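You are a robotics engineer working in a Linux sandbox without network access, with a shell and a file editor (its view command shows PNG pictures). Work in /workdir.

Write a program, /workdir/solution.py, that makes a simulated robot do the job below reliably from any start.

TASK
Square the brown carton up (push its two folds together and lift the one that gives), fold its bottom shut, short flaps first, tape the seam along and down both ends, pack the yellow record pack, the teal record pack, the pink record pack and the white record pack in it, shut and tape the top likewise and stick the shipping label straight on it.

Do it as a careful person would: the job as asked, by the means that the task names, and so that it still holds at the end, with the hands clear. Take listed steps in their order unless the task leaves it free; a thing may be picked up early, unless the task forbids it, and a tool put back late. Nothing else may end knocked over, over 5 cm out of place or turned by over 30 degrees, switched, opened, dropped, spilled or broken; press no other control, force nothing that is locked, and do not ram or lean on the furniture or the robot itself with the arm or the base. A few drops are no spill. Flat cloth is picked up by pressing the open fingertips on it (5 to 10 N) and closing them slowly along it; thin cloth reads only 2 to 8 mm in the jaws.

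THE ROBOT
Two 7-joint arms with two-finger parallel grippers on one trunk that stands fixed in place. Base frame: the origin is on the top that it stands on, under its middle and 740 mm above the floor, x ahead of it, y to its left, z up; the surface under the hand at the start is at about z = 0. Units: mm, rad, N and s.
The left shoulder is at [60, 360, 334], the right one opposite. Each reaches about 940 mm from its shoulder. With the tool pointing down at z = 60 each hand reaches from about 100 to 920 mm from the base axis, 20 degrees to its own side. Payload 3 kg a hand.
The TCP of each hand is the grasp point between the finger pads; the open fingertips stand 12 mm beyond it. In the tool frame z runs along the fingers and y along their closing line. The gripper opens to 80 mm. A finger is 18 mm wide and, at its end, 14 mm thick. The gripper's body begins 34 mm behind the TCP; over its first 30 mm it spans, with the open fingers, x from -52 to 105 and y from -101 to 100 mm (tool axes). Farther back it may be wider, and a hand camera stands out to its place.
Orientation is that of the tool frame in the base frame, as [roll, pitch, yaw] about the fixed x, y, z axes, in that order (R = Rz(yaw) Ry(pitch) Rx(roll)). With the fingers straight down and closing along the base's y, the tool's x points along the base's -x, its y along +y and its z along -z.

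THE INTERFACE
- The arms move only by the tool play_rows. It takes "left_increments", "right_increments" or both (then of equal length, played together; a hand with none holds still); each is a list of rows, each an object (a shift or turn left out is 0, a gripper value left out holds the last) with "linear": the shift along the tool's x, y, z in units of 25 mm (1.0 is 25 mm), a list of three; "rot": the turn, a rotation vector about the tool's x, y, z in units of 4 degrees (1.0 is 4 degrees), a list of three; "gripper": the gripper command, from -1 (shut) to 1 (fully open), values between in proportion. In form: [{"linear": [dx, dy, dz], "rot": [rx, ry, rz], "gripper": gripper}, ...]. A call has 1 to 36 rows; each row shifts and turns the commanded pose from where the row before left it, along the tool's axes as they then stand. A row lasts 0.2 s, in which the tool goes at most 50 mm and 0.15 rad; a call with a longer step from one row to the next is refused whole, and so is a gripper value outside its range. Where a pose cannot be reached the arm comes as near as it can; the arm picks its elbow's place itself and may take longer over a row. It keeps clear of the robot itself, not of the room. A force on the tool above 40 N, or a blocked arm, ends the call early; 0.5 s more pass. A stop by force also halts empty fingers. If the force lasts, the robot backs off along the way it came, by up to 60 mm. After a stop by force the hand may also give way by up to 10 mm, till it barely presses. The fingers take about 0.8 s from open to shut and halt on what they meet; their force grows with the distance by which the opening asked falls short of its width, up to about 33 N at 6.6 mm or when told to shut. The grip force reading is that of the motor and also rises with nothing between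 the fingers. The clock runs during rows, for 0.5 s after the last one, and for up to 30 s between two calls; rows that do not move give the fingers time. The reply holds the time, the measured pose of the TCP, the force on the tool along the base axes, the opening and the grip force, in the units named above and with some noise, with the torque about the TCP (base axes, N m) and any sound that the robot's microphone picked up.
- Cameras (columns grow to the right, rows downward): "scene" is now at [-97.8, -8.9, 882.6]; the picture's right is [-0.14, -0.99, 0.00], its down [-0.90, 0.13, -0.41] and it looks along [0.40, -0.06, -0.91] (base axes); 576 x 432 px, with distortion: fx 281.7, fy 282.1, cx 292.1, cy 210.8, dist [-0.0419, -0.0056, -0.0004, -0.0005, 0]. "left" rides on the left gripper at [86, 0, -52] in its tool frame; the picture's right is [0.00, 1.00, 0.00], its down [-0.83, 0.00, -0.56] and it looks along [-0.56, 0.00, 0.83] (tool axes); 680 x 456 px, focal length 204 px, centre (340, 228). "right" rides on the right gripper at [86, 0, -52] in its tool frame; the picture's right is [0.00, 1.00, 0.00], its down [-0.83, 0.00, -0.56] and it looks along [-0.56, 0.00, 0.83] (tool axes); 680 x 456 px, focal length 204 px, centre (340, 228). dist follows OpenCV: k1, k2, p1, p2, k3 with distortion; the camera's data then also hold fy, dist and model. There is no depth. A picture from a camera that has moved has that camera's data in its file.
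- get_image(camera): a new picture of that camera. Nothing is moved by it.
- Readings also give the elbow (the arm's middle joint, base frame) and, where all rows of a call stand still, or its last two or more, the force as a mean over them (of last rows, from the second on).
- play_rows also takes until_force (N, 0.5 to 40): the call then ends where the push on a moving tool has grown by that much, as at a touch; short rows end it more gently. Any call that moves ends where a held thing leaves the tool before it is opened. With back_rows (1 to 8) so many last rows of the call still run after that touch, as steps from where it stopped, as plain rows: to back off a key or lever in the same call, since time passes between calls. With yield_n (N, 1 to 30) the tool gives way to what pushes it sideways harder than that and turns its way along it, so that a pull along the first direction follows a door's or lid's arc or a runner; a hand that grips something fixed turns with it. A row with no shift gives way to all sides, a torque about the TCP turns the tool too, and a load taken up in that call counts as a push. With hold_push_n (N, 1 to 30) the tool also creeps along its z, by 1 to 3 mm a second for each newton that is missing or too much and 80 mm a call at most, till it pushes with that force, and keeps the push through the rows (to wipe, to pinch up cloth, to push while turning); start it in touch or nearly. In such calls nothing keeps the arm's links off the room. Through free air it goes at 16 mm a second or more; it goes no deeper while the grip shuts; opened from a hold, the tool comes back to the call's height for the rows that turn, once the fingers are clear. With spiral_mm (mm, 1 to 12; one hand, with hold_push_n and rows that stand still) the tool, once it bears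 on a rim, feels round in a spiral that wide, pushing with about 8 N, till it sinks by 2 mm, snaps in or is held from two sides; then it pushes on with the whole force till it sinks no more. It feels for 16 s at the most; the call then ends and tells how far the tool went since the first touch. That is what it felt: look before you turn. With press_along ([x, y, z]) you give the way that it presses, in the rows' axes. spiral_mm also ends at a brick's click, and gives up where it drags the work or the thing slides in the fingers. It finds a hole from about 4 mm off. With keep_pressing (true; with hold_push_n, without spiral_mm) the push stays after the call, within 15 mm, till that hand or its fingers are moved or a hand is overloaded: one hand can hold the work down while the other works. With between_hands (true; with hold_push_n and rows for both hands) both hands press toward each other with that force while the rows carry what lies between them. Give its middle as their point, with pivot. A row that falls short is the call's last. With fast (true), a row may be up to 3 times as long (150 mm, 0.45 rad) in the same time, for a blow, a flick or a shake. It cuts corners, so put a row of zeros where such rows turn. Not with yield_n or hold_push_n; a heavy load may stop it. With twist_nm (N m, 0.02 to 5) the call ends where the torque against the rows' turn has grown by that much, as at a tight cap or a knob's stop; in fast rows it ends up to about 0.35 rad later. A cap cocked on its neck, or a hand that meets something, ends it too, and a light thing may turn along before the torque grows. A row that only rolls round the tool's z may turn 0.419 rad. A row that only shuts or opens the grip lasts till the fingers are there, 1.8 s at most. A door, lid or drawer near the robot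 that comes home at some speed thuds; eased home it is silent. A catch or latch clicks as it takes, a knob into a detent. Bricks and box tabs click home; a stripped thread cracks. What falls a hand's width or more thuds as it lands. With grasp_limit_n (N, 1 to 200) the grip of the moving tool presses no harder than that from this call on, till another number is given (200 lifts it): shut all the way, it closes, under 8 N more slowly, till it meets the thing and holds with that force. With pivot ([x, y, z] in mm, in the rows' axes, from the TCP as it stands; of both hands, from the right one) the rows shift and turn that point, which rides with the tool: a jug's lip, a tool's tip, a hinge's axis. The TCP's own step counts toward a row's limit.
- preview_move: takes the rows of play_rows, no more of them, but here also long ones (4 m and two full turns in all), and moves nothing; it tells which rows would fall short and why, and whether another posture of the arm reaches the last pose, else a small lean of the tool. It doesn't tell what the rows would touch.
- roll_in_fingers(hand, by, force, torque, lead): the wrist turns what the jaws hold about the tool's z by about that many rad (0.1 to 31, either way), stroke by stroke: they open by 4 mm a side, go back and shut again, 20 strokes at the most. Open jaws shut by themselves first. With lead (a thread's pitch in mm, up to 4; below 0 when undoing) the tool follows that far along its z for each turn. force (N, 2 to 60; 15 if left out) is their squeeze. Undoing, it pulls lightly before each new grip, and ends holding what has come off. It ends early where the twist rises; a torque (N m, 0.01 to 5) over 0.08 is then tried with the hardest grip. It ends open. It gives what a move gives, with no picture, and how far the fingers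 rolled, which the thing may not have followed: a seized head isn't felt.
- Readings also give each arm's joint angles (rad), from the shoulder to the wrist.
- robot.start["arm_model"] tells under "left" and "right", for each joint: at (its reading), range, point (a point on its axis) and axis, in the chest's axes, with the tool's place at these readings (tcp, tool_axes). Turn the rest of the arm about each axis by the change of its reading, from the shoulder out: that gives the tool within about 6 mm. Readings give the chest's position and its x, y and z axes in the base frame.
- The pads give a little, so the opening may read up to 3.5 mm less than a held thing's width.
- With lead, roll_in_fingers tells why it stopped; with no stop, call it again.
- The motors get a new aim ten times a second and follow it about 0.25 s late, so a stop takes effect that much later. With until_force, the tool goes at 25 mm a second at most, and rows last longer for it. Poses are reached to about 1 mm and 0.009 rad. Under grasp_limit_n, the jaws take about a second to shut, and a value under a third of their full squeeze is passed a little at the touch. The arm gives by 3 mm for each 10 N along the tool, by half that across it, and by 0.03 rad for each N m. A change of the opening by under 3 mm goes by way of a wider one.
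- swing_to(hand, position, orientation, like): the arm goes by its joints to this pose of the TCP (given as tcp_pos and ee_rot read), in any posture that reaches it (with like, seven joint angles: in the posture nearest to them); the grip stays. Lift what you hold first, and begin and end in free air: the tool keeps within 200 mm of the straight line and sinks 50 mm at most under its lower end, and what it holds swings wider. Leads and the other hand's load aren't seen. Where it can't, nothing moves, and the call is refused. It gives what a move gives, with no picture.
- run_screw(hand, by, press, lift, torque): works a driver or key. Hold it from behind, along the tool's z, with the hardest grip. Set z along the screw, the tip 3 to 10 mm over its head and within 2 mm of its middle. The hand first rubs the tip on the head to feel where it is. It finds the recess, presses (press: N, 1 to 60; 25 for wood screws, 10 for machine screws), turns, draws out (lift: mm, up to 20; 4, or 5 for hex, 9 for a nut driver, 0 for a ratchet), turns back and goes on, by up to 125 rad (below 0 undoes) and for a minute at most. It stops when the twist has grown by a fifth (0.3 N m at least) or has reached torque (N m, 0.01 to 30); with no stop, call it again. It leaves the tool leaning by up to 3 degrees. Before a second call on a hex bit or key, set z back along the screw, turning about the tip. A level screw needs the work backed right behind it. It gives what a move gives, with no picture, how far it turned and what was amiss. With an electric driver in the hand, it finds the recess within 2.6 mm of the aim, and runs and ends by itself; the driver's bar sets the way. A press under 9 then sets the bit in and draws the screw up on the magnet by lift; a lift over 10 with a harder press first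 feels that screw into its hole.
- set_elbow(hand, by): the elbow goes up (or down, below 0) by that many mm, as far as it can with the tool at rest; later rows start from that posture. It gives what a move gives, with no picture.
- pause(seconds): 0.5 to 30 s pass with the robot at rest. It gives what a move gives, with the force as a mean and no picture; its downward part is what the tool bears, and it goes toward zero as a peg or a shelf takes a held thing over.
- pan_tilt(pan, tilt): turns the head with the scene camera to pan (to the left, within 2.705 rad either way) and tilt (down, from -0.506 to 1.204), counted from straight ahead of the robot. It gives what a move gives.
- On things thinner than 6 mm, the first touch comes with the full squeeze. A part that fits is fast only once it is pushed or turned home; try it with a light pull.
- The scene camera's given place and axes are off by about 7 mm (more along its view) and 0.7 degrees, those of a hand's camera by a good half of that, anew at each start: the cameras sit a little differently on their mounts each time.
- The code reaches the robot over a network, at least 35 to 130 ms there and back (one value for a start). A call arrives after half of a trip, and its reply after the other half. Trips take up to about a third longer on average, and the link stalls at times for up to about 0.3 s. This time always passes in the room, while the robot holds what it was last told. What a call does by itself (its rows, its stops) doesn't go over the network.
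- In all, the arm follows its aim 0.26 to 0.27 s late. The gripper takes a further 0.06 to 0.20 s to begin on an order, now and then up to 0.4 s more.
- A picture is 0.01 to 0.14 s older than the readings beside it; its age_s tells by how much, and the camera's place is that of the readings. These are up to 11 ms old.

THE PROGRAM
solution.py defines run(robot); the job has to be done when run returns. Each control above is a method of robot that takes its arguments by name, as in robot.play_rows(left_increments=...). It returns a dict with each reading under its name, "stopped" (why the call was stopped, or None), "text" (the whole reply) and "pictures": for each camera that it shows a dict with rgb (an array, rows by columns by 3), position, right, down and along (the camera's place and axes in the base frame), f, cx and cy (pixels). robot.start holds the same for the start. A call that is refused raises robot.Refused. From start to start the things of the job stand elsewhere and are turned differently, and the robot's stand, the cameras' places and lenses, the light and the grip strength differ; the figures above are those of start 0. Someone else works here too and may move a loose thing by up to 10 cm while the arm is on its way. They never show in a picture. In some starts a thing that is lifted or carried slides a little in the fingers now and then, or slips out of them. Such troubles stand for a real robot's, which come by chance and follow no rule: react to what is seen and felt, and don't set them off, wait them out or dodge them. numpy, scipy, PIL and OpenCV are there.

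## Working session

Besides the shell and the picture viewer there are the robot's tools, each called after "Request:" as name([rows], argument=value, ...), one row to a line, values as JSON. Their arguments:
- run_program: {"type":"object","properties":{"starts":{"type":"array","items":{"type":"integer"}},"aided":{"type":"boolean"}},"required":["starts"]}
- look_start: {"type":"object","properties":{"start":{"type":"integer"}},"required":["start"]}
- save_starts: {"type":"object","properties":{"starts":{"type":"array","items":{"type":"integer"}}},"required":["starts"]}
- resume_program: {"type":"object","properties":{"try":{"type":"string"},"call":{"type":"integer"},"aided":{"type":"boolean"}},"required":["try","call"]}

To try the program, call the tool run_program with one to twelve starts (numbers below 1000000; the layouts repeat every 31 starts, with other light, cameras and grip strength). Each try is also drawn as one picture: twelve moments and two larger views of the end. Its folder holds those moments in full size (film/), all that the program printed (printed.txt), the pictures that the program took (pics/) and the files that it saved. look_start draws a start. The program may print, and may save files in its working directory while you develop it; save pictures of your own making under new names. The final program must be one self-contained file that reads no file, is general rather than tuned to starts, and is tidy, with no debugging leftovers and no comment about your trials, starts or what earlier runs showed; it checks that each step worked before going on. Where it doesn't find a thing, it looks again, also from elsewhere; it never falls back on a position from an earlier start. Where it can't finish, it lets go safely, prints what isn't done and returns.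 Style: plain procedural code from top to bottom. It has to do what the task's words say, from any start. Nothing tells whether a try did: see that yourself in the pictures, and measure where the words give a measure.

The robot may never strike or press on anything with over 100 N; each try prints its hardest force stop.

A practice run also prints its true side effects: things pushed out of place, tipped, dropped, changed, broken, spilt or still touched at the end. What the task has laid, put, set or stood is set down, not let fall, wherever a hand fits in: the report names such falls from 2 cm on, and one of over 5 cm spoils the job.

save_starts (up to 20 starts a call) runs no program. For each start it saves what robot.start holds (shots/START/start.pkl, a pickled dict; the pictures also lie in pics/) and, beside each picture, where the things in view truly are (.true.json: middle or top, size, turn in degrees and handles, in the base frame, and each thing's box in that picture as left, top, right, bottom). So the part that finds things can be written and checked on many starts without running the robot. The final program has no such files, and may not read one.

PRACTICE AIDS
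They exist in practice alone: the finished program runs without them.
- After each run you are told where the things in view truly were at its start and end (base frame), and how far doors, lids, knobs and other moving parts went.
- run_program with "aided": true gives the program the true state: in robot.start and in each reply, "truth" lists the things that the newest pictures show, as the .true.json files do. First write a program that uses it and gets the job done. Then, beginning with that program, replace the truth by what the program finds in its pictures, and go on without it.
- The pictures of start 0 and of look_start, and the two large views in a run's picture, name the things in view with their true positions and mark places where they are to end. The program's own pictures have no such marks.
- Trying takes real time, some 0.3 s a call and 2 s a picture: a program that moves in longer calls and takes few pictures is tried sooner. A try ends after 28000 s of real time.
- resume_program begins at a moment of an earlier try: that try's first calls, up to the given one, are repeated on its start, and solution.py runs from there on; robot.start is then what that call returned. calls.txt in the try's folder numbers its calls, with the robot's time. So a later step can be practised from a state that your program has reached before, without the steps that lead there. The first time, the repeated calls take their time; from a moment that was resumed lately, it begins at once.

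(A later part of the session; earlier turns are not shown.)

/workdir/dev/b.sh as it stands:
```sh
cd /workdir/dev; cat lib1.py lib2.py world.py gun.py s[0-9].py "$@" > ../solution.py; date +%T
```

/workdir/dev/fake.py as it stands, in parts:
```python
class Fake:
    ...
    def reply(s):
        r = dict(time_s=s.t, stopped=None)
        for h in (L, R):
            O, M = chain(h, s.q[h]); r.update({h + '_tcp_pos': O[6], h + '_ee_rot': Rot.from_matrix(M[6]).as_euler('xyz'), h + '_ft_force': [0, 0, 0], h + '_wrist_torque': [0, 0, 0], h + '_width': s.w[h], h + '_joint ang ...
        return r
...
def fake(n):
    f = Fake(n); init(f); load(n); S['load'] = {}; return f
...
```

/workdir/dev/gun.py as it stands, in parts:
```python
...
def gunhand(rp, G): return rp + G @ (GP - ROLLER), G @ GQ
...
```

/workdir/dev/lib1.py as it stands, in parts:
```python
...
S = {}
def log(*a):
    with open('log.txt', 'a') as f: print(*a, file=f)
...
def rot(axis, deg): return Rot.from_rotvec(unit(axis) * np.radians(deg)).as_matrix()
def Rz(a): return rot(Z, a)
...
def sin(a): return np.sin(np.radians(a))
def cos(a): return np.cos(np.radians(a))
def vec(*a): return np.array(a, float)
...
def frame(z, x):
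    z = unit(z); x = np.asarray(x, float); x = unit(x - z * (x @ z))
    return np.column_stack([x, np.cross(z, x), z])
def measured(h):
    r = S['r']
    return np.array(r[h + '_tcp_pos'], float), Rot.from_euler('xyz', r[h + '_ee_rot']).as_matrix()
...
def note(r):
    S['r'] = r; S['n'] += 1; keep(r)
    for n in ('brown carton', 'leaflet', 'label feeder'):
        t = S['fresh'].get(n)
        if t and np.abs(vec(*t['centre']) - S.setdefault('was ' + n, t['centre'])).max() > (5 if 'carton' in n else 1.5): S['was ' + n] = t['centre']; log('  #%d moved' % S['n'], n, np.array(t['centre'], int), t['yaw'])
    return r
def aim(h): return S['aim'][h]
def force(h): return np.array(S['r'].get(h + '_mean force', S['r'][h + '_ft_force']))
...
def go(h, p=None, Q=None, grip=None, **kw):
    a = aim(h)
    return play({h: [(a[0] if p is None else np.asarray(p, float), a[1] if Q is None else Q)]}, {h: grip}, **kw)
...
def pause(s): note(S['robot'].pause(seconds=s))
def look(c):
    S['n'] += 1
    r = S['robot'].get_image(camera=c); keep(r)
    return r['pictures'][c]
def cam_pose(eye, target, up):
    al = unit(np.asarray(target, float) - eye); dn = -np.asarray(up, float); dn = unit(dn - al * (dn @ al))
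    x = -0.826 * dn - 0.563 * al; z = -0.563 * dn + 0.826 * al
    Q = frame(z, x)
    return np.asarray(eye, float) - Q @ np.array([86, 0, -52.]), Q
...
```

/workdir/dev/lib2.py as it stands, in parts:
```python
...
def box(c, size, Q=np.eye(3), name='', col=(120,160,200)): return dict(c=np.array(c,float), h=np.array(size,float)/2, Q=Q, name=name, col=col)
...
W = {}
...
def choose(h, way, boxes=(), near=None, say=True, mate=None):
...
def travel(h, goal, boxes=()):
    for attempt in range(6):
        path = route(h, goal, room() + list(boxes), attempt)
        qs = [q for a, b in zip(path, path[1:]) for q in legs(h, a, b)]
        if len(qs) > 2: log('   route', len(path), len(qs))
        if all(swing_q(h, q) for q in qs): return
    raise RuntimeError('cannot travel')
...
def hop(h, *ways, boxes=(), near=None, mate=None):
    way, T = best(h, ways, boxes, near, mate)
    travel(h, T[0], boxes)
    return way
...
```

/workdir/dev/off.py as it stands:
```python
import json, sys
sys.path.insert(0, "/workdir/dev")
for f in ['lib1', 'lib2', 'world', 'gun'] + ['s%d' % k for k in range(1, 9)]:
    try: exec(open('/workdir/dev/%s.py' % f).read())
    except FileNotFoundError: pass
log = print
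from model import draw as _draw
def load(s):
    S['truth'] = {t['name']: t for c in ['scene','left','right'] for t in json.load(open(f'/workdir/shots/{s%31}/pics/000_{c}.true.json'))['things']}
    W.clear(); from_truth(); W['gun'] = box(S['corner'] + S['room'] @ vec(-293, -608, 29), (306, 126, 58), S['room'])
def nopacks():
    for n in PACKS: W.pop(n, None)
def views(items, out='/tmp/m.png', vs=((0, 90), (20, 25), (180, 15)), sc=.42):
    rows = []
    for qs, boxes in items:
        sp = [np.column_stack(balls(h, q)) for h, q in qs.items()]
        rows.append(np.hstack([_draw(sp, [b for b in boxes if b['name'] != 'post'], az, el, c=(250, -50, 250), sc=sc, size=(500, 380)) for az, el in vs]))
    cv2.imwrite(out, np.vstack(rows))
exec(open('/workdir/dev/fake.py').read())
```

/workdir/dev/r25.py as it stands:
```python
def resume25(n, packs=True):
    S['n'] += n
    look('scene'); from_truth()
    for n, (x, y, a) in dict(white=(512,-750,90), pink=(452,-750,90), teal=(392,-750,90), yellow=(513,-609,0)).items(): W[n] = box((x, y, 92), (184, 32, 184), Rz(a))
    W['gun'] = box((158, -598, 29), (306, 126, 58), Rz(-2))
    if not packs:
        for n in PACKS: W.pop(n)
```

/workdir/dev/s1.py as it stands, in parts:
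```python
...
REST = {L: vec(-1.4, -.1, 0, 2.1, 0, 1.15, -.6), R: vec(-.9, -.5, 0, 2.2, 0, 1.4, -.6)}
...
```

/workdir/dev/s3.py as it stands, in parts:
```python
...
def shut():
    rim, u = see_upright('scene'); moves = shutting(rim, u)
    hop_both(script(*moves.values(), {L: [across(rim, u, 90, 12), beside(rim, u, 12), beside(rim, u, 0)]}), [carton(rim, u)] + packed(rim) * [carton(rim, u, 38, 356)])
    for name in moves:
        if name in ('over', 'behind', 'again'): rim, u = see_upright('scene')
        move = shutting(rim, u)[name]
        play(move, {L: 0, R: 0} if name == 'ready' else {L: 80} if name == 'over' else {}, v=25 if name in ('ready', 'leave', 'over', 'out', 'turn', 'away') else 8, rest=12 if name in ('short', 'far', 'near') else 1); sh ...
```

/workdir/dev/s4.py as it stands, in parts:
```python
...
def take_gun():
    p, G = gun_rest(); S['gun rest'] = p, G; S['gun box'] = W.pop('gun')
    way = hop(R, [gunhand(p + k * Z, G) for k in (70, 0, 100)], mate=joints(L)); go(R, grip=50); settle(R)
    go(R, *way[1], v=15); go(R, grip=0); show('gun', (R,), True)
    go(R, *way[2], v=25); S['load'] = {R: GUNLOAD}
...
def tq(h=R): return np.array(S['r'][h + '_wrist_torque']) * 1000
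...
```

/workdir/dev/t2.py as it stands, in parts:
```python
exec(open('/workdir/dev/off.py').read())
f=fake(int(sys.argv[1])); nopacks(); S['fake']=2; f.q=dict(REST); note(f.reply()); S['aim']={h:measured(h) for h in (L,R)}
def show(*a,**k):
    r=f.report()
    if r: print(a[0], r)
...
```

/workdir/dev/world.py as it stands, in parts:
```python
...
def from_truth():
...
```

View /tmp/m.png

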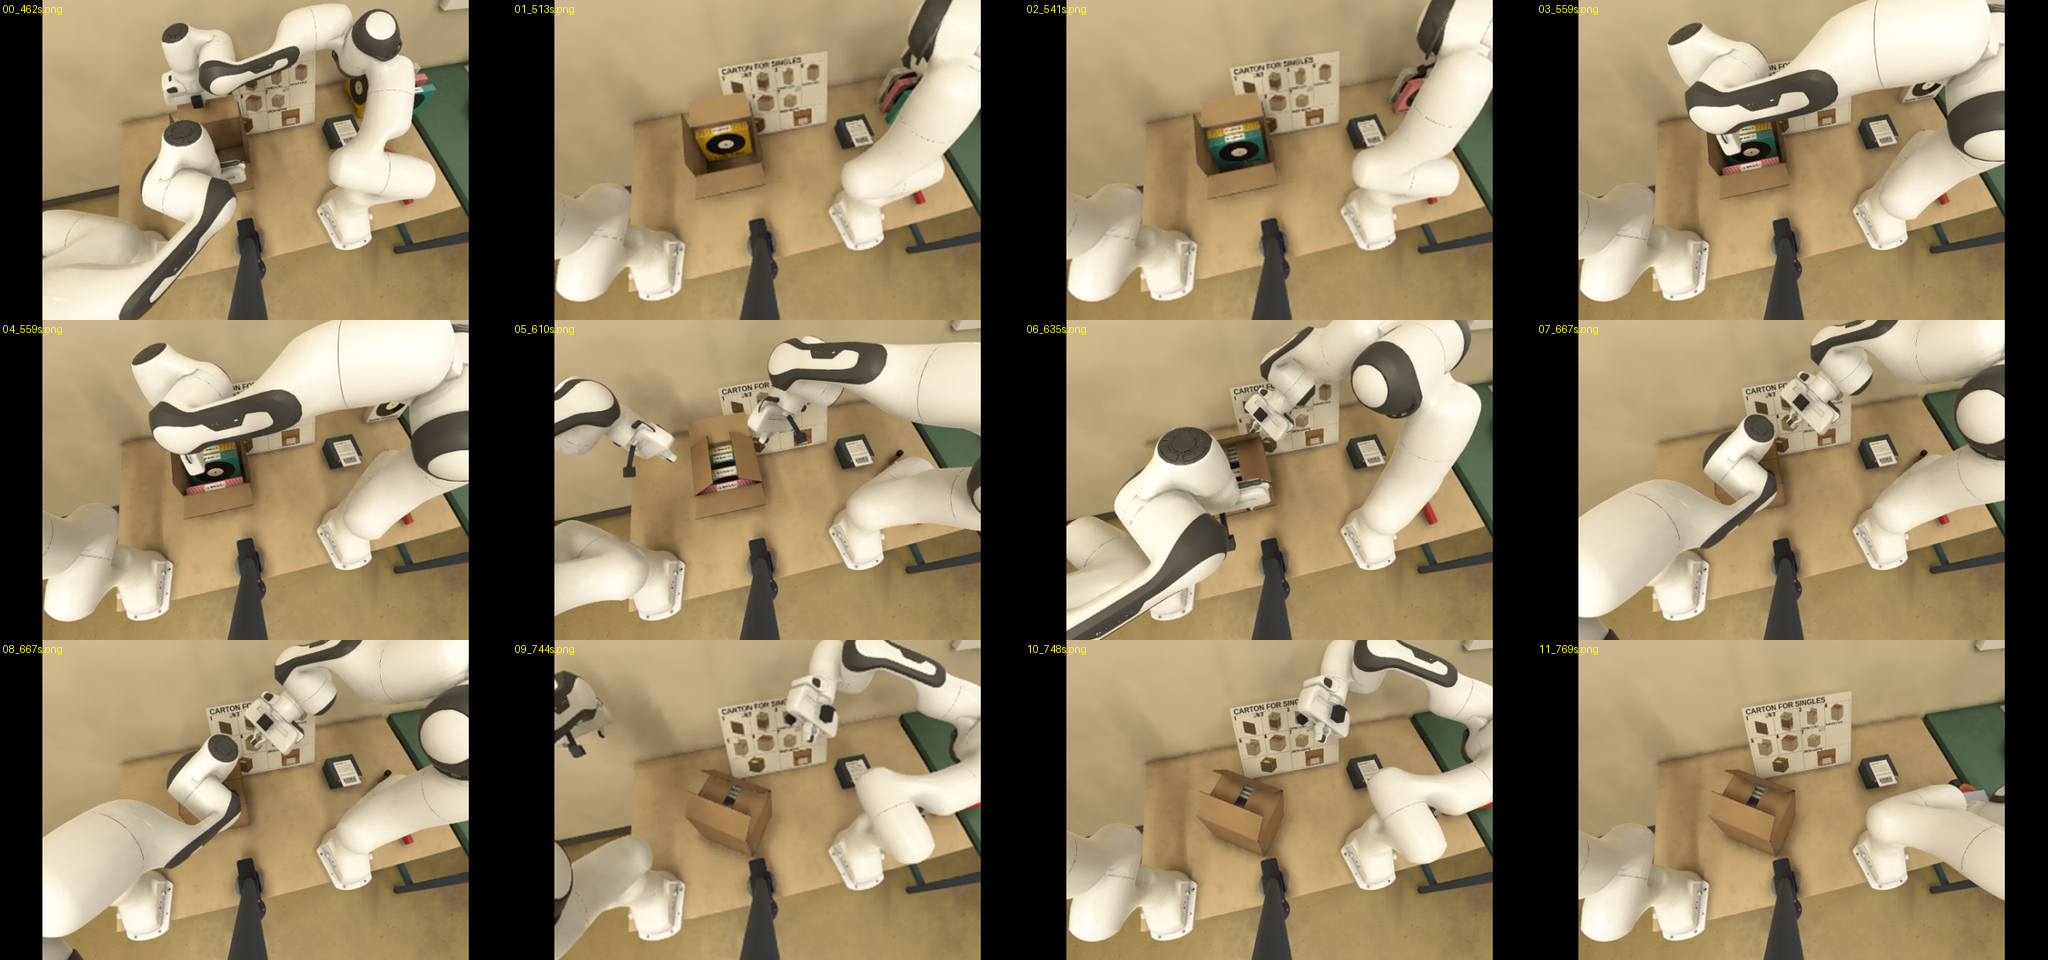

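```bash
cd /workdir/dev
cat > e1.py <<'EOF'
def main(robot):
    from_truth()
    travel(L, REST[L])
    hop(R, [cam_pose(vec(330, -640, 400), vec(230, -620, 0), -X)]); pics = dict(right=look(R), scene=look('scene'))
    log(S['truth'].get('red tape gun'))
    pickle.dump((pics, S['truth']), open('survey.pkl', 'wb'))
EOF
./b.sh r25.py e1.py
```

```text
15:55:17
```

Request:
run_program(starts=[0,1,2,3,4,5,6,7,8,9,10,11], aided=true)

```text
start 0: the program ran to its end; ended at 9 s after 6 calls; force stops 0; side effects: none; picture: runs/053_start0/film.png
truly, at the start (base frame, mm): brown carton middle [207.0, -112.0, 2.0], turned -96.0 degrees; yellow record pack middle [127.0, 137.0, 92.0], turned -82.0 degrees; brown carton inside top [111.0, -103.0, 94.0], turned -96.0 degrees; teal record pack middle [216.0, 191.0, 92.0], turned -76.0 degrees; pink record pack middle [288.0, 166.0, 92.0], turned -89.0 degrees; white record pack middle [364.0, 191.0, 92.0], turned -76.0 degrees; shipping label middle [386.0, -483.0, 75.0], turned -113.0 degrees; leaflet middle [526.0, -152.0, 133.0], turned -89.0 degrees; brown carton back top flap middle [338.0, -306.0, 12.0], turned to 0.0 degrees (shut 90.0, open 0.0); label feeder middle [410.0, -493.0, 38.0], turned -113.0 degrees; brown carton front top flap middle [355.0, -127.0, 2.0], turned to 0.0 degrees (shut 90.0, open 0.0); brown carton left top flap middle [353.0, -111.0, 9.0], turned to 0.0 degrees (shut 90.0, open 0.0)
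truly, at the end (base frame, mm): brown carton middle [207.0, -112.0, 2.0], turned -96.0 degrees; yellow record pack middle [127.0, 137.0, 92.0], turned -82.0 degrees; brown carton inside top [111.0, -103.0, 94.0], turned -96.0 degrees; teal record pack middle [216.0, 191.0, 92.0], turned -76.0 degrees; pink record pack middle [288.0, 166.0, 92.0], turned -89.0 degrees; white record pack middle [364.0, 191.0, 92.0], turned -76.0 degrees; shipping label middle [386.0, -483.0, 75.0], turned -113.0 degrees; label feeder middle [410.0, -493.0, 38.0], turned -113.0 degrees; red tape gun middle [154.0, -582.0, 29.0], turned 10.0 degrees; brown carton right top flap middle [333.0, -320.0, 5.0], turned to -0.0 degrees (shut 90.0, open 0.0); brown carton back top flap middle [338.0, -306.0, 12.0], turned to 0.0 degrees (shut 90.0, open 0.0)
truly, parts that move: brown carton back top flap turns from 90 (shut) to 0 (open) degrees: 0 at the start, 0 to 0 on the way, 0 at the end; brown carton front top flap turns from 90 (shut) to 0 (open) degrees: 0 at the start, 0 to 0 on the way, 0 at the end; brown carton left top flap turns from 90 (shut) to 0 (open) degrees: 0 at the start, 0 to 0 on the way, 0 at the end; brown carton back wall turns from 90 (shut) to 0 (open) degrees: 178 at the start, 178 to 178 on the way, 178 at the end; brown carton right top flap turns from 90 (shut) to 0 (open) degrees: -0 at the start, -0 to -0 on the way, -0 at the end

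start 1: the program ran to its end; ended at 7 s after 5 calls; force stops 0; side effects: none; picture: runs/053_start1/film.png
truly, at the start (base frame, mm): yellow record pack middle [120.0, 104.0, 92.0], turned -96.0 degrees; brown carton inside top [91.0, -180.0, 94.0], turned -77.0 degrees; teal record pack middle [202.0, 82.0, 92.0], turned -103.0 degrees; pink record pack middle [310.0, 154.0, 92.0], turned -82.0 degrees; white record pack middle [430.0, 108.0, 92.0], turned -99.0 degrees; shipping label middle [374.0, -548.0, 75.0], turned -119.0 degrees; leaflet middle [538.0, -239.0, 133.0], turned -87.0 degrees; brown carton back top flap middle [372.0, -297.0, 12.0], turned to 0.0 degrees (shut 90.0, open 0.0); brown carton back wall middle [228.0, -332.0, 12.0], turned to 178.0 degrees (shut 90.0, open 0.0); label feeder middle [397.0, -561.0, 38.0], turned -119.0 degrees; brown carton front top flap middle [330.0, -122.0, 2.0], turned to 0.0 degrees (shut 90.0, open 0.0); brown carton left top flap middle [323.0, -108.0, 9.0], turned to 0.0 degrees (shut 90.0, open 0.0)
truly, at the end (base frame, mm): yellow record pack middle [120.0, 104.0, 92.0], turned -96.0 degrees; brown carton inside top [91.0, -180.0, 94.0], turned -77.0 degrees; teal record pack middle [202.0, 82.0, 92.0], turned -103.0 degrees; pink record pack middle [310.0, 154.0, 92.0], turned -82.0 degrees; white record pack middle [430.0, 108.0, 92.0], turned -99.0 degrees; shipping label middle [374.0, -548.0, 75.0], turned -119.0 degrees; label feeder middle [397.0, -561.0, 38.0], turned -119.0 degrees; red tape gun middle [142.0, -627.0, 29.0], turned -3.0 degrees; brown carton right wall middle [231.0, -347.0, 5.0], turned to 2.0 degrees (shut 90.0, open 0.0); brown carton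 back wall middle [228.0, -332.0, 12.0], turned to 178.0 degrees (shut 90.0, open 0.0); brown carton back top flap middle [372.0, -297.0, 12.0], turned to 0.0 degrees (shut 90.0, open 0.0)
truly, parts that move: brown carton back top flap turns from 90 (shut) to 0 (open) degrees: 0 at the start, 0 to 0 on the way, 0 at the end; brown carton back wall turns from 90 (shut) to 0 (open) degrees: 178 at the start, 178 to 178 on the way, 178 at the end; brown carton front top flap turns from 90 (shut) to 0 (open) degrees: 0 at the start, 0 to 0 on the way, 0 at the end; brown carton left top flap turns from 90 (shut) to 0 (open) degrees: 0 at the start, 0 to 0 on the way, 0 at the end; brown carton right wall turns from 90 (shut) to 0 (open) degrees: 2 at the start, 2 to 2 on the way, 2 at the end

start 2: the program ran to its end; ended at 8 s after 6 calls; force stops 0; side effects: none; picture: runs/053_start2/film.png
truly, at the start (base frame, mm): yellow record pack middle [118.0, 156.0, 92.0], turned -60.0 degrees; brown carton inside top [80.0, -106.0, 94.0], turned -82.0 degrees; teal record pack middle [240.0, 177.0, 92.0], turned -84.0 degrees; pink record pack middle [308.0, 175.0, 92.0], turned -94.0 degrees; white record pack middle [413.0, 176.0, 92.0], turned -111.0 degrees; shipping label middle [289.0, -445.0, 75.0], turned -95.0 degrees; leaflet middle [532.0, -158.0, 133.0], turned -95.0 degrees; brown carton back top flap middle [349.0, -249.0, 12.0], turned to 0.0 degrees (shut 90.0, open 0.0); label feeder middle [315.0, -447.0, 38.0], turned -95.0 degrees; brown carton left top flap middle [318.0, -57.0, 9.0], turned to 0.0 degrees (shut 90.0, open 0.0); brown carton front top flap middle [324.0, -71.0, 2.0], turned to 0.0 degrees (shut 90.0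, open 0.0)
truly, at the end (base frame, mm): yellow record pack middle [118.0, 156.0, 92.0], turned -60.0 degrees; brown carton inside top [80.0, -106.0, 94.0], turned -82.0 degrees; teal record pack middle [240.0, 177.0, 92.0], turned -84.0 degrees; pink record pack middle [308.0, 175.0, 92.0], turned -94.0 degrees; white record pack middle [413.0, 176.0, 92.0], turned -111.0 degrees; shipping label middle [289.0, -445.0, 75.0], turned -95.0 degrees; red tape gun middle [222.0, -617.0, 29.0], turned 6.0 degrees; label feeder middle [315.0, -447.0, 38.0], turned -95.0 degrees
truly, parts that move: brown carton back top flap turns from 90 (shut) to 0 (open) degrees: 0 at the start, 0 to 0 on the way, 0 at the end; brown carton left top flap turns from 90 (shut) to 0 (open) degrees: 0 at the start, 0 to 0 on the way, 0 at the end; brown carton front top flap turns from 90 (shut) to 0 (open) degrees: 0 at the start, 0 to 0 on the way, 0 at the end

start 3: the program ran to its end; ended at 8 s after 5 calls; force stops 0; side effects: none; picture: runs/053_start3/film.png
truly, at the start (base frame, mm): yellow record pack middle [125.0, 129.0, 92.0], turned -67.0 degrees; brown carton inside top [128.0, -148.0, 94.0], turned -85.0 degrees; teal record pack middle [228.0, 121.0, 92.0], turned -100.0 degrees; pink record pack middle [308.0, 90.0, 92.0], turned -91.0 degrees; white record pack middle [403.0, 140.0, 92.0], turned -98.0 degrees; shipping label middle [295.0, -516.0, 75.0], turned -85.0 degrees; leaflet middle [543.0, -209.0, 133.0], turned -88.0 degrees; brown carton back top flap middle [389.0, -306.0, 12.0], turned to 0.0 degrees (shut 90.0, open 0.0); label feeder middle [321.0, -514.0, 38.0], turned -85.0 degrees
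truly, at the end (base frame, mm): yellow record pack middle [125.0, 129.0, 92.0], turned -67.0 degrees; brown carton inside top [128.0, -148.0, 94.0], turned -85.0 degrees; teal record pack middle [228.0, 121.0, 92.0], turned -100.0 degrees; pink record pack middle [308.0, 90.0, 92.0], turned -91.0 degrees; white record pack middle [403.0, 140.0, 92.0], turned -98.0 degrees; shipping label middle [295.0, -516.0, 75.0], turned -85.0 degrees; label feeder middle [321.0, -514.0, 38.0], turned -85.0 degrees; red tape gun middle [198.0, -688.0, 29.0], turned 13.0 degrees; brown carton right wall middle [242.0, -334.0, 5.0], turned to 2.0 degrees (shut 90.0, open 0.0); brown carton back top flap middle [389.0, -306.0, 12.0], turned to 0.0 degrees (shut 90.0, open 0.0); brown carton back wall middle [241.0, -319.0, 12.0], turned to 178.0 degrees (shut 90.0, open 0.0)
truly, parts that move: brown carton back top flap turns from 90 (shut) to 0 (open) degrees: 0 at the start, 0 to 0 on the way, 0 at the end; brown carton back wall turns from 90 (shut) to 0 (open) degrees: 178 at the start, 178 to 178 on the way, 178 at the end; brown carton right wall turns from 90 (shut) to 0 (open) degrees: 2 at the start, 2 to 2 on the way, 2 at the end

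start 4: the program ran to its end; ended at 8 s after 6 calls; force stops 0; side effects: none; picture: runs/053_start4/film.png
truly, at the start (base frame, mm): yellow record pack middle [137.0, 183.0, 92.0], turned -95.0 degrees; brown carton inside top [103.0, -119.0, 94.0], turned -81.0 degrees; teal record pack middle [203.0, 141.0, 92.0], turned -96.0 degrees; pink record pack middle [292.0, 175.0, 92.0], turned -77.0 degrees; white record pack middle [425.0, 173.0, 92.0], turned -72.0 degrees; shipping label middle [279.0, -447.0, 75.0], turned -104.0 degrees; leaflet middle [546.0, -234.0, 133.0], turned -92.0 degrees; brown carton back top flap middle [375.0, -256.0, 12.0], turned to 0.0 degrees (shut 90.0, open 0.0)
truly, at the end (base frame, mm): yellow record pack middle [137.0, 183.0, 92.0], turned -95.0 degrees; brown carton inside top [103.0, -119.0, 94.0], turned -81.0 degrees; teal record pack middle [203.0, 141.0, 92.0], turned -96.0 degrees; pink record pack middle [292.0, 175.0, 92.0], turned -77.0 degrees; white record pack middle [425.0, 173.0, 92.0], turned -72.0 degrees; shipping label middle [279.0, -447.0, 75.0], turned -104.0 degrees; red tape gun middle [216.0, -628.0, 29.0], turned 12.0 degrees; label feeder middle [304.0, -453.0, 38.0], turned -104.0 degrees
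truly, parts that move: brown carton back top flap turns from 90 (shut) to 0 (open) degrees: 0 at the start, 0 to 0 on the way, 0 at the end

start 5: the program ran to its end; ended at 9 s after 6 calls; force stops 0; side effects: none; picture: runs/053_start5/film.png
truly, at the start (base frame, mm): brown carton middle [248.0, -71.0, 2.0], turned -92.0 degrees; yellow record pack middle [101.0, 152.0, 92.0], turned -84.0 degrees; brown carton inside top [151.0, -68.0, 94.0], turned -92.0 degrees; teal record pack middle [188.0, 162.0, 92.0], turned -96.0 degrees; pink record pack middle [303.0, 173.0, 92.0], turned -77.0 degrees; white record pack middle [400.0, 133.0, 92.0], turned -96.0 degrees; shipping label middle [262.0, -451.0, 75.0], turned -102.0 degrees; leaflet middle [543.0, -207.0, 133.0], turned -92.0 degrees; brown carton back top flap middle [390.0, -257.0, 12.0], turned to 0.0 degrees (shut 90.0, open 0.0)
truly, at the end (base frame, mm): brown carton middle [248.0, -71.0, 2.0], turned -92.0 degrees; yellow record pack middle [101.0, 152.0, 92.0], turned -84.0 degrees; brown carton inside top [151.0, -68.0, 94.0], turned -92.0 degrees; teal record pack middle [188.0, 162.0, 92.0], turned -96.0 degrees; pink record pack middle [303.0, 173.0, 92.0], turned -77.0 degrees; white record pack middle [400.0, 133.0, 92.0], turned -96.0 degrees; shipping label middle [262.0, -451.0, 75.0], turned -102.0 degrees; red tape gun middle [165.0, -617.0, 29.0], turned -7.0 degrees; label feeder middle [288.0, -456.0, 38.0], turned -102.0 degrees
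truly, parts that move: brown carton back top flap turns from 90 (shut) to 0 (open) degrees: 0 at the start, 0 to 0 on the way, 0 at the end

start 6: the program ran to its end; ended at 9 s after 5 calls; force stops 0; side effects: none; picture: runs/053_start6/film.png
truly, at the start (base frame, mm): yellow record pack middle [145.0, 133.0, 92.0], turned -105.0 degrees; brown carton inside top [137.0, -134.0, 94.0], turned -85.0 degrees; teal record pack middle [223.0, 159.0, 92.0], turned -92.0 degrees; pink record pack middle [312.0, 145.0, 92.0], turned -79.0 degrees; white record pack middle [398.0, 167.0, 92.0], turned -86.0 degrees; shipping label middle [395.0, -479.0, 75.0], turned -91.0 degrees; label feeder middle [421.0, -480.0, 38.0], turned -91.0 degrees; leaflet middle [538.0, -122.0, 133.0], turned -89.0 degrees; brown carton back top flap middle [398.0, -291.0, 12.0], turned to -0.0 degrees (shut 90.0, open 0.0); brown carton left top flap middle [377.0, -98.0, 9.0], turned to 0.0 degrees (shut 90.0, open 0.0); brown carton front top flap middle [382.0, -112.0, 2.0], turned to 0.0 degrees (shut 90.0, open 0.0)
truly, at the end (base frame, mm): yellow record pack middle [145.0, 133.0, 92.0], turned -105.0 degrees; brown carton inside top [137.0, -134.0, 94.0], turned -85.0 degrees; teal record pack middle [223.0, 159.0, 92.0], turned -92.0 degrees; pink record pack middle [312.0, 145.0, 92.0], turned -79.0 degrees; white record pack middle [398.0, 167.0, 92.0], turned -86.0 degrees; shipping label middle [395.0, -479.0, 75.0], turned -91.0 degrees; label feeder middle [421.0, -480.0, 38.0], turned -91.0 degrees; red tape gun middle [148.0, -583.0, 29.0], turned -19.0 degrees; brown carton right wall middle [251.0, -320.0, 5.0], turned to 2.0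 degrees (shut 90.0, open 0.0); brown carton back wall middle [250.0, -305.0, 12.0], turned to 178.0 degrees (shut 90.0, open 0.0)
truly, parts that move: brown carton back top flap turns from 90 (shut) to 0 (open) degrees: -0 at the start, -0 to -0 on the way, -0 at the end; brown carton left top flap turns from 90 (shut) to 0 (open) degrees: 0 at the start, 0 to 0 on the way, 0 at the end; brown carton front top flap turns from 90 (shut) to 0 (open) degrees: 0 at the start, 0 to 0 on the way, 0 at the end; brown carton back wall turns from 90 (shut) to 0 (open) degrees: 178 at the start, 178 to 178 on the way, 178 at the end; brown carton right wall turns from 90 (shut) to 0 (open) degrees: 2 at the start, 2 to 2 on the way, 2 at the end

start 7: the program ran to its end; ended at 10 s after 7 calls; force stops 0; side effects: none; picture: runs/053_start7/film.png
truly, at the start (base frame, mm): yellow record pack middle [89.0, 155.0, 92.0], turned -88.0 degrees; brown carton inside top [67.0, -90.0, 94.0], turned -90.0 degrees; teal record pack middle [169.0, 159.0, 92.0], turned -91.0 degrees; pink record pack middle [249.0, 155.0, 92.0], turned -90.0 degrees; white record pack middle [329.0, 159.0, 92.0], turned -92.0 degrees; shipping label middle [274.0, -470.0, 75.0], turned -90.0 degrees; leaflet middle [490.0, -180.0, 133.0], turned -90.0 degrees; brown carton back top flap middle [313.0, -270.0, 12.0], turned to 0.0 degrees (shut 90.0, open 0.0); brown carton left top flap middle [309.0, -75.0, 9.0], turned to 0.0 degrees (shut 90.0, open 0.0); brown carton front top flap middle [313.0, -90.0, 2.0], turned to 0.0 degrees (shut 90.0, open 0.0)
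truly, at the end (base frame, mm): yellow record pack middle [89.0, 155.0, 92.0], turned -88.0 degrees; brown carton inside top [67.0, -90.0, 94.0], turned -90.0 degrees; teal record pack middle [169.0, 159.0, 92.0], turned -91.0 degrees; pink record pack middle [249.0, 155.0, 92.0], turned -90.0 degrees; white record pack middle [329.0, 159.0, 92.0], turned -92.0 degrees; shipping label middle [274.0, -470.0, 75.0], turned -90.0 degrees; label feeder middle [300.0, -470.0, 38.0], turned -90.0 degrees; red tape gun middle [108.0, -598.0, 29.0], turned -2.0 degrees
truly, parts that move: brown carton back top flap turns from 90 (shut) to 0 (open) degrees: 0 at the start, 0 to 0 on the way, 0 at the end; brown carton left top flap turns from 90 (shut) to 0 (open) degrees: 0 at the start, 0 to 0 on the way, 0 at the end; brown carton front top flap turns from 90 (shut) to 0 (open) degrees: 0 at the start, 0 to 0 on the way, 0 at the end

start 8: the program ran to its end; ended at 10 s after 6 calls; force stops 0; side effects: none; picture: runs/053_start8/film.png
truly, at the start (base frame, mm): yellow record pack middle [103.0, 124.0, 92.0], turned -67.0 degrees; brown carton inside top [97.0, -119.0, 94.0], turned -96.0 degrees; teal record pack middle [212.0, 146.0, 92.0], turned -100.0 degrees; pink record pack middle [309.0, 164.0, 92.0], turned -80.0 degrees; white record pack middle [419.0, 151.0, 92.0], turned -110.0 degrees; shipping label middle [381.0, -474.0, 75.0], turned -95.0 degrees; leaflet middle [531.0, -171.0, 133.0], turned -92.0 degrees; brown carton back top flap middle [322.0, -325.0, 12.0], turned to 0.0 degrees (shut 90.0, open 0.0); brown carton left top flap middle [339.0, -131.0, 9.0], turned to 0.0 degrees (shut 90.0, open 0.0); brown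 carton front top flap middle [341.0, -146.0, 2.0], turned to 0.0 degrees (shut 90.0, open 0.0); label feeder middle [406.0, -476.0, 38.0], turned -95.0 degrees
truly, at the end (base frame, mm): yellow record pack middle [103.0, 124.0, 92.0], turned -67.0 degrees; brown carton inside top [97.0, -119.0, 94.0], turned -96.0 degrees; teal record pack middle [212.0, 146.0, 92.0], turned -100.0 degrees; pink record pack middle [309.0, 164.0, 92.0], turned -80.0 degrees; white record pack middle [419.0, 151.0, 92.0], turned -110.0 degrees; shipping label middle [381.0, -474.0, 75.0], turned -95.0 degrees; label feeder middle [406.0, -476.0, 38.0], turned -95.0 degrees; red tape gun middle [167.0, -594.0, 29.0], turned 7.0 degrees; brown carton back top flap middle [322.0, -325.0, 12.0], turned to 0.0 degrees (shut 90.0, open 0.0)
truly, parts that move: brown carton back top flap turns from 90 (shut) to 0 (open) degrees: 0 at the start, 0 to 0 on the way, 0 at the end; brown carton left top flap turns from 90 (shut) to 0 (open) degrees: 0 at the start, 0 to 0 on the way, 0 at the end; brown carton front top flap turns from 90 (shut) to 0 (open) degrees: 0 at the start, 0 to 0 on the way, 0 at the end

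start 9: the program ran to its end; ended at 11 s after 9 calls; force stops 0; side effects: none; picture: runs/053_start9/film.png
truly, at the start (base frame, mm): yellow record pack middle [113.0, 161.0, 92.0], turned -91.0 degrees; brown carton inside top [136.0, -76.0, 94.0], turned -90.0 degrees; teal record pack middle [204.0, 188.0, 92.0], turned -109.0 degrees; pink record pack middle [300.0, 185.0, 92.0], turned -96.0 degrees; white record pack middle [426.0, 147.0, 92.0], turned -63.0 degrees; shipping label middle [391.0, -501.0, 75.0], turned -75.0 degrees; leaflet middle [540.0, -175.0, 133.0], turned -88.0 degrees; brown carton back top flap middle [383.0, -255.0, 12.0], turned to 0.0 degrees (shut 90.0, open 0.0); brown carton left top flap middle [378.0, -60.0, 9.0], turned to 0.0 degrees (shut 90.0, open 0.0); brown carton front top flap middle [382.0, -75.0, 2.0], turned to 0.0 degrees (shut 90.0, open 0.0); brown carton back wall middle [234.0, -256.0, 12.0], turned to 178.0 degrees (shut 90.0, open 0.0); label feeder middle [416.0, -494.0, 38.0], turned -75.0 degrees; brown carton left wall middle [233.0, -61.0, 9.0], turned to 2.0 degrees (shut 90.0, open 0.0)
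truly, at the end (base frame, mm): yellow record pack middle [113.0, 161.0, 92.0], turned -91.0 degrees; brown carton inside top [136.0, -76.0, 94.0], turned -90.0 degrees; teal record pack middle [204.0, 188.0, 92.0], turned -109.0 degrees; pink record pack middle [300.0, 185.0, 92.0], turned -96.0 degrees; white record pack middle [426.0, 147.0, 92.0], turned -63.0 degrees; shipping label middle [391.0, -501.0, 75.0], turned -75.0 degrees; label feeder middle [416.0, -494.0, 38.0], turned -75.0 degrees; red tape gun middle [142.0, -557.0, 29.0], turned -1.0 degrees
truly, parts that move: brown carton back top flap turns from 90 (shut) to 0 (open) degrees: 0 at the start, 0 to 0 on the way, 0 at the end; brown carton left top flap turns from 90 (shut) to 0 (open) degrees: 0 at the start, 0 to 0 on the way, 0 at the end; brown carton front top flap turns from 90 (shut) to 0 (open) degrees: 0 at the start, 0 to 0 on the way, 0 at the end; brown carton back wall turns from 90 (shut) to 0 (open) degrees: 178 at the start, 178 to 178 on the way, 178 at the end; brown carton left wall turns from 90 (shut) to 0 (open) degrees: 2 at the start, 2 to 2 on the way, 2 at the end

start 10: the program ran to its end; ended at 9 s after 6 calls; force stops 0; side effects: none; picture: runs/053_start10/film.png
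truly, at the start (base frame, mm): yellow record pack middle [110.0, 154.0, 92.0], turned -97.0 degrees; brown carton inside top [138.0, -131.0, 94.0], turned -92.0 degrees; teal record pack middle [173.0, 174.0, 92.0], turned -89.0 degrees; pink record pack middle [325.0, 153.0, 92.0], turned -91.0 degrees; white record pack middle [417.0, 177.0, 92.0], turned -80.0 degrees; shipping label middle [391.0, -492.0, 75.0], turned -75.0 degrees; leaflet middle [539.0, -156.0, 133.0], turned -91.0 degrees; brown carton back top flap middle [378.0, -319.0, 12.0], turned to 0.0 degrees (shut 90.0, open 0.0); label feeder middle [416.0, -485.0, 38.0], turned -75.0 degrees; brown carton front top flap middle [384.0, -139.0, 2.0], turned to 0.0 degrees (shut 90.0, open 0.0); brown carton left top flap middle [380.0, -124.0, 9.0], turned to 0.0 degrees (shut 90.0, open 0.0); brown carton back wall middle [229.0, -314.0, 12.0], turned to 178.0 degrees (shut 90.0, open 0.0)
truly, at the end (base frame, mm): yellow record pack middle [110.0, 154.0, 92.0], turned -97.0 degrees; brown carton inside top [138.0, -131.0, 94.0], turned -92.0 degrees; teal record pack middle [173.0, 174.0, 92.0], turned -89.0 degrees; pink record pack middle [325.0, 153.0, 92.0], turned -91.0 degrees; white record pack middle [417.0, 177.0, 92.0], turned -80.0 degrees; shipping label middle [391.0, -492.0, 75.0], turned -75.0 degrees; label feeder middle [416.0, -485.0, 38.0], turned -75.0 degrees; red tape gun middle [163.0, -579.0, 29.0], turned 14.0 degrees; brown carton back top flap middle [378.0, -319.0, 12.0], turned to 0.0 degrees (shut 90.0, open 0.0); brown carton right wall middle [228.0, -329.0, 5.0], turned to 2.0 degrees (shut 90.0, open 0.0); brown carton back wall middle [229.0, -314.0,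 12.0], turned to 178.0 degrees (shut 90.0, open 0.0)
truly, parts that move: brown carton back top flap turns from 90 (shut) to 0 (open) degrees: 0 at the start, 0 to 0 on the way, 0 at the end; brown carton front top flap turns from 90 (shut) to 0 (open) degrees: 0 at the start, 0 to 0 on the way, 0 at the end; brown carton left top flap turns from 90 (shut) to 0 (open) degrees: 0 at the start, 0 to 0 on the way, 0 at the end; brown carton back wall turns from 90 (shut) to 0 (open) degrees: 178 at the start, 178 to 178 on the way, 178 at the end; brown carton right wall turns from 90 (shut) to 0 (open) degrees: 2 at the start, 2 to 2 on the way, 2 at the end

start 11: the program ran to its end; ended at 9 s after 7 calls; force stops 0; side effects: none; picture: runs/053_start11/film.png
truly, at the start (base frame, mm): yellow record pack middle [151.0, 152.0, 92.0], turned -97.0 degrees; brown carton inside top [108.0, -155.0, 94.0], turned -85.0 degrees; teal record pack middle [233.0, 106.0, 92.0], turned -87.0 degrees; pink record pack middle [306.0, 82.0, 92.0], turned -102.0 degrees; white record pack middle [431.0, 109.0, 92.0], turned -98.0 degrees; shipping label middle [271.0, -494.0, 75.0], turned -98.0 degrees; leaflet middle [531.0, -242.0, 133.0], turned -88.0 degrees; brown carton back top flap middle [370.0, -310.0, 12.0], turned to 0.0 degrees (shut 90.0, open 0.0); label feeder middle [297.0, -498.0, 38.0], turned -98.0 degrees
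truly, at the end (base frame, mm): yellow record pack middle [151.0, 152.0, 92.0], turned -97.0 degrees; brown carton inside top [108.0, -155.0, 94.0], turned -85.0 degrees; teal record pack middle [233.0, 106.0, 92.0], turned -87.0 degrees; pink record pack middle [306.0, 82.0, 92.0], turned -102.0 degrees; white record pack middle [431.0, 109.0, 92.0], turned -98.0 degrees; shipping label middle [271.0, -494.0, 75.0], turned -98.0 degrees; label feeder middle [297.0, -498.0, 38.0], turned -98.0 degrees; red tape gun middle [175.0, -669.0, 29.0], turned 0.0 degrees; brown carton back top flap middle [370.0, -310.0, 12.0], turned to 0.0 degrees (shut 90.0, open 0.0); brown carton right wall middle [223.0, -340.0, 5.0], turned to 2.0 degrees (shut 90.0, open 0.0); brown carton back wall middle [222.0, -324.0, 12.0], turned to 178.0 degrees (shut 90.0, open 0.0)
truly, parts that move: brown carton back top flap turns from 90 (shut) to 0 (open) degrees: 0 at the start, 0 to 0 on the way, 0 at the end; brown carton back wall turns from 90 (shut) to 0 (open) degrees: 178 at the start, 178 to 178 on the way, 178 at the end; brown carton right wall turns from 90 (shut) to 0 (open) degrees: 2 at the start, 2 to 2 on the way, 2 at the end
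```

```bash
cd /workdir/dev
cat >> off.py <<'EOF'
GUNS={0:(154,-582,10),1:(142,-627,-3),2:(222,-617,6),3:(198,-688,13),4:(216,-628,12),5:(165,-617,-7),6:(148,-583,-19),7:(108,-598,-2),8:(167,-594,7),9:(142,-557,-1),10:(163,-579,14),11:(175,-669,0),25:(158,-598,-2)}
_load=load
def load(s):
    _load(s)
    if s in GUNS: W['gun']=box((*GUNS[s][:2],29),(306,126,58),Rz(GUNS[s][2]))
EOF
cat > opt7.py <<'EOF'
exec(open('/workdir/dev/off.py').read())
for s in map(int,sys.argv[1:]):
    f=fake(s); f.q=dict(REST); note(f.reply()); b=W.pop('gun'); out=[]
    for lam,sg in ((33,1),(15,1),(0,1),(0,-1),(-18,-1)):
        Q=b['Q']@frame(vec(sin(lam),0,-cos(lam)),sg*X); p=b['c']+b['Q']@vec(-36,-17,3)
        c,T=choose(R,[(p+k*Z,Q) for k in (70,0,100)],say=False)
        out.append('%5.2f q5=%4.1f'%(min(c,99),T[3][4]) if T is not None else '    -       ')
    print('%2d'%s,' | '.join(out))
EOF
export OMP_NUM_THREADS=1; python3 opt7.py 0 1 2 3 4 5 > /tmp/a & python3 opt7.py 6 7 8 9 10 11; wait; cat /tmp/a
python3 - <<'EOF'
import cv2,glob,numpy as np
ims=[cv2.imread(f) for f in ['/workdir/runs/050_start25/pics/320_right.png','/workdir/runs/053_start3/pics/'+sorted(x.split('/')[-1] for x in glob.glob('/workdir/runs/053_start3/pics/*right.png'))[-1]]]
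a=cv2.resize(ims[0][:180,:260],None,fx=3,fy=3,interpolation=cv2.INTER_CUBIC); b=cv2.resize(ims[1][100:280,220:420],None,fx=3,fy=3,interpolation=cv2.INTER_CUBIC)
cv2.imwrite('/tmp/m.png',np.hstack([a,b]))
EOF
```

```text
 6  0.27 q5= 2.4 |  0.23 q5= 2.5 | 99.00 q5=-2.3 | 99.00 q5=-2.0 |  0.69 q5= 1.7
 7  0.49 q5= 1.9 |  0.36 q5= 2.4 |  0.33 q5=-2.1 |  0.33 q5=-2.1 |  0.67 q5=-2.5
 8  0.46 q5= 1.9 |  0.32 q5= 2.4 |  0.33 q5=-2.2 |  0.33 q5=-2.2 |  0.52 q5= 1.7
 9  0.32 q5= 2.5 |  0.25 q5= 2.4 |  0.38 q5= 2.1 |  6.89 q5=-1.4 |  0.77 q5=-2.5
10  0.38 q5= 1.9 |  0.39 q5=-2.8 |  0.32 q5=-2.1 |  0.32 q5=-2.1 |  0.62 q5=-2.5
11  0.14 q5= 1.7 |  0.15 q5= 1.7 |  0.16 q5= 1.6 |  0.14 q5= 0.7 |  0.08 q5=-0.5
 0  0.50 q5= 1.9 |  0.35 q5= 2.4 |  0.32 q5= 2.2 |  0.34 q5=-2.1 |  0.66 q5=-2.5
 1  0.27 q5= 1.9 |  0.33 q5= 2.4 |  0.32 q5= 1.9 |  0.36 q5= 1.7 |  0.22 q5=-0.8
 2  0.23 q5= 1.9 |  0.27 q5= 1.9 |  0.24 q5= 1.6 |  0.23 q5= 1.6 |  0.10 q5=-0.7
 3  0.10 q5= 1.3 |  0.12 q5= 1.1 |  0.14 q5= 1.3 |  0.09 q5= 0.9 |  0.07 q5=-0.6
 4  0.15 q5= 1.4 |  0.17 q5= 1.7 |  0.19 q5= 1.6 |  0.19 q5= 1.5 |  0.09 q5=-0.7
 5  0.22 q5= 2.5 |  0.23 q5= 2.4 |  0.37 q5= 2.3 |  0.44 q5=-2.2 |  0.24 q5=-0.5
```

View /tmp/m.png

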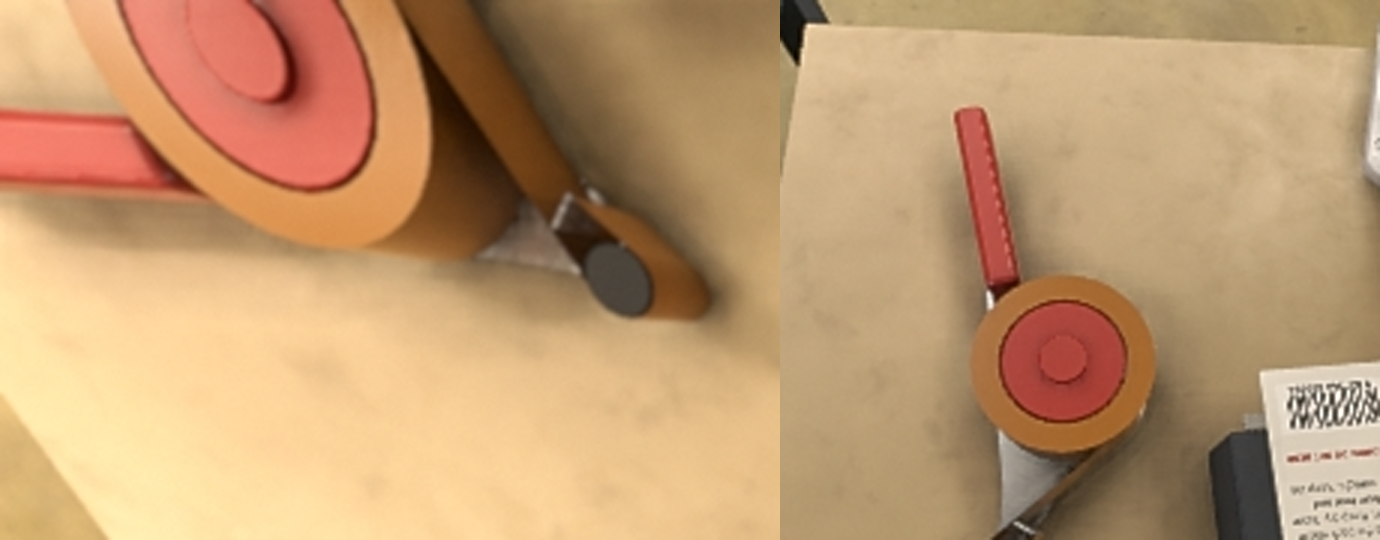

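```bash
cd /workdir/dev; cat > e1.py <<'EOF'
def main(robot):
    from_truth(); S['gun'] = 1
    hop(R, [cam_pose(vec(330, -640, 400), vec(230, -620, 0), -X)]); look(R); from_truth()
    take_gun(); p, G = S['gun rest']; pause(1); look(R); show('up', (R,)); log(tq(), S['r']['right_grasp_force'])
    go(R, *gunhand(p + 10 * Z, G), v=20); p0, Q0 = aim(R)
    for a in (2, 4, 5, 6, 7, 8, 10, 12, 15):
        go(R, p0, rot(G[:, 1], a) @ Q0, rest=2); log(a, force(R), tq(), np.degrees(Rot.from_matrix(measured(R)[1] @ Q0.T).as_rotvec()))
    go(R, p0 + 80 * Z, Q0); look(R); show('up', (R,))
EOF
./b.sh r25.py e1.py
```

```text
15:59:15
```

Request:
run_program(starts=[25], aided=true)

```text
start 25: the program ran to its end; ended at 33 s after 24 calls; force stops 0; side effects: ds gun is still touched; picture: runs/054_start25/film.png
truly, at the start (base frame, mm): yellow record pack middle [139.0, 155.0, 92.0], turned -88.0 degrees; brown carton inside top [117.0, -90.0, 94.0], turned -90.0 degrees; teal record pack middle [219.0, 159.0, 92.0], turned -91.0 degrees; pink record pack middle [299.0, 155.0, 92.0], turned -90.0 degrees; white record pack middle [379.0, 159.0, 92.0], turned -92.0 degrees; shipping label middle [324.0, -470.0, 75.0], turned -90.0 degrees; leaflet middle [540.0, -180.0, 133.0], turned -90.0 degrees; brown carton back top flap middle [363.0, -270.0, 12.0], turned to 0.0 degrees (shut 90.0, open 0.0); brown carton front top flap middle [363.0, -90.0, 2.0], turned to 0.0 degrees (shut 90.0, open 0.0); brown carton left top flap middle [359.0, -75.0, 9.0], turned to 0.0 degrees (shut 90.0, open 0.0); label feeder middle [350.0, -470.0, 38.0], turned -90.0 degrees; brown carton back wall middle [214.0, -270.0, 12.0], turned to 178.0 degrees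 (shut 90.0, open 0.0)
truly, at the end (base frame, mm): yellow record pack middle [139.0, 155.0, 92.0], turned -88.0 degrees; brown carton inside top [117.0, -90.0, 94.0], turned -90.0 degrees; teal record pack middle [219.0, 159.0, 92.0], turned -91.0 degrees; pink record pack middle [299.0, 155.0, 92.0], turned -90.0 degrees; white record pack middle [379.0, 159.0, 92.0], turned -92.0 degrees; shipping label middle [324.0, -470.0, 75.0], turned -90.0 degrees; red tape gun middle [158.0, -600.0, 125.0], turned -2.0 degrees; label feeder middle [350.0, -470.0, 38.0], turned -90.0 degrees; brown carton right wall middle [214.0, -285.0, 5.0], turned to 2.0 degrees (shut 90.0, open 0.0); brown carton back bottom flap middle [65.0, -270.0, 12.0], turned to 0.0 degrees (shut 90.0, open 0.0); brown carton back wall middle [214.0, -270.0, 12.0], turned to 178.0 degrees (shut 90.0, open 0.0); brown carton back top flap middle [363.0, -270.0, 12.0], turned to 0.0 degrees (shut 90.0, open 0.0)
truly, parts that move: brown carton back top flap turns from 90 (shut) to 0 (open) degrees: 0 at the start, 0 to 0 on the way, 0 at the end; brown carton front top flap turns from 90 (shut) to 0 (open) degrees: 0 at the start, 0 to 0 on the way, 0 at the end; brown carton left top flap turns from 90 (shut) to 0 (open) degrees: 0 at the start, 0 to 0 on the way, 0 at the end; brown carton back wall turns from 90 (shut) to 0 (open) degrees: 178 at the start, 178 to 178 on the way, 178 at the end; brown carton right wall turns from 90 (shut) to 0 (open) degrees: 2 at the start, 2 to 2 on the way, 2 at the end; brown carton back bottom flap turns from 90 (shut) to 0 (open) degrees: 0 at the start, 0 to 0 on the way, 0 at the end
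```

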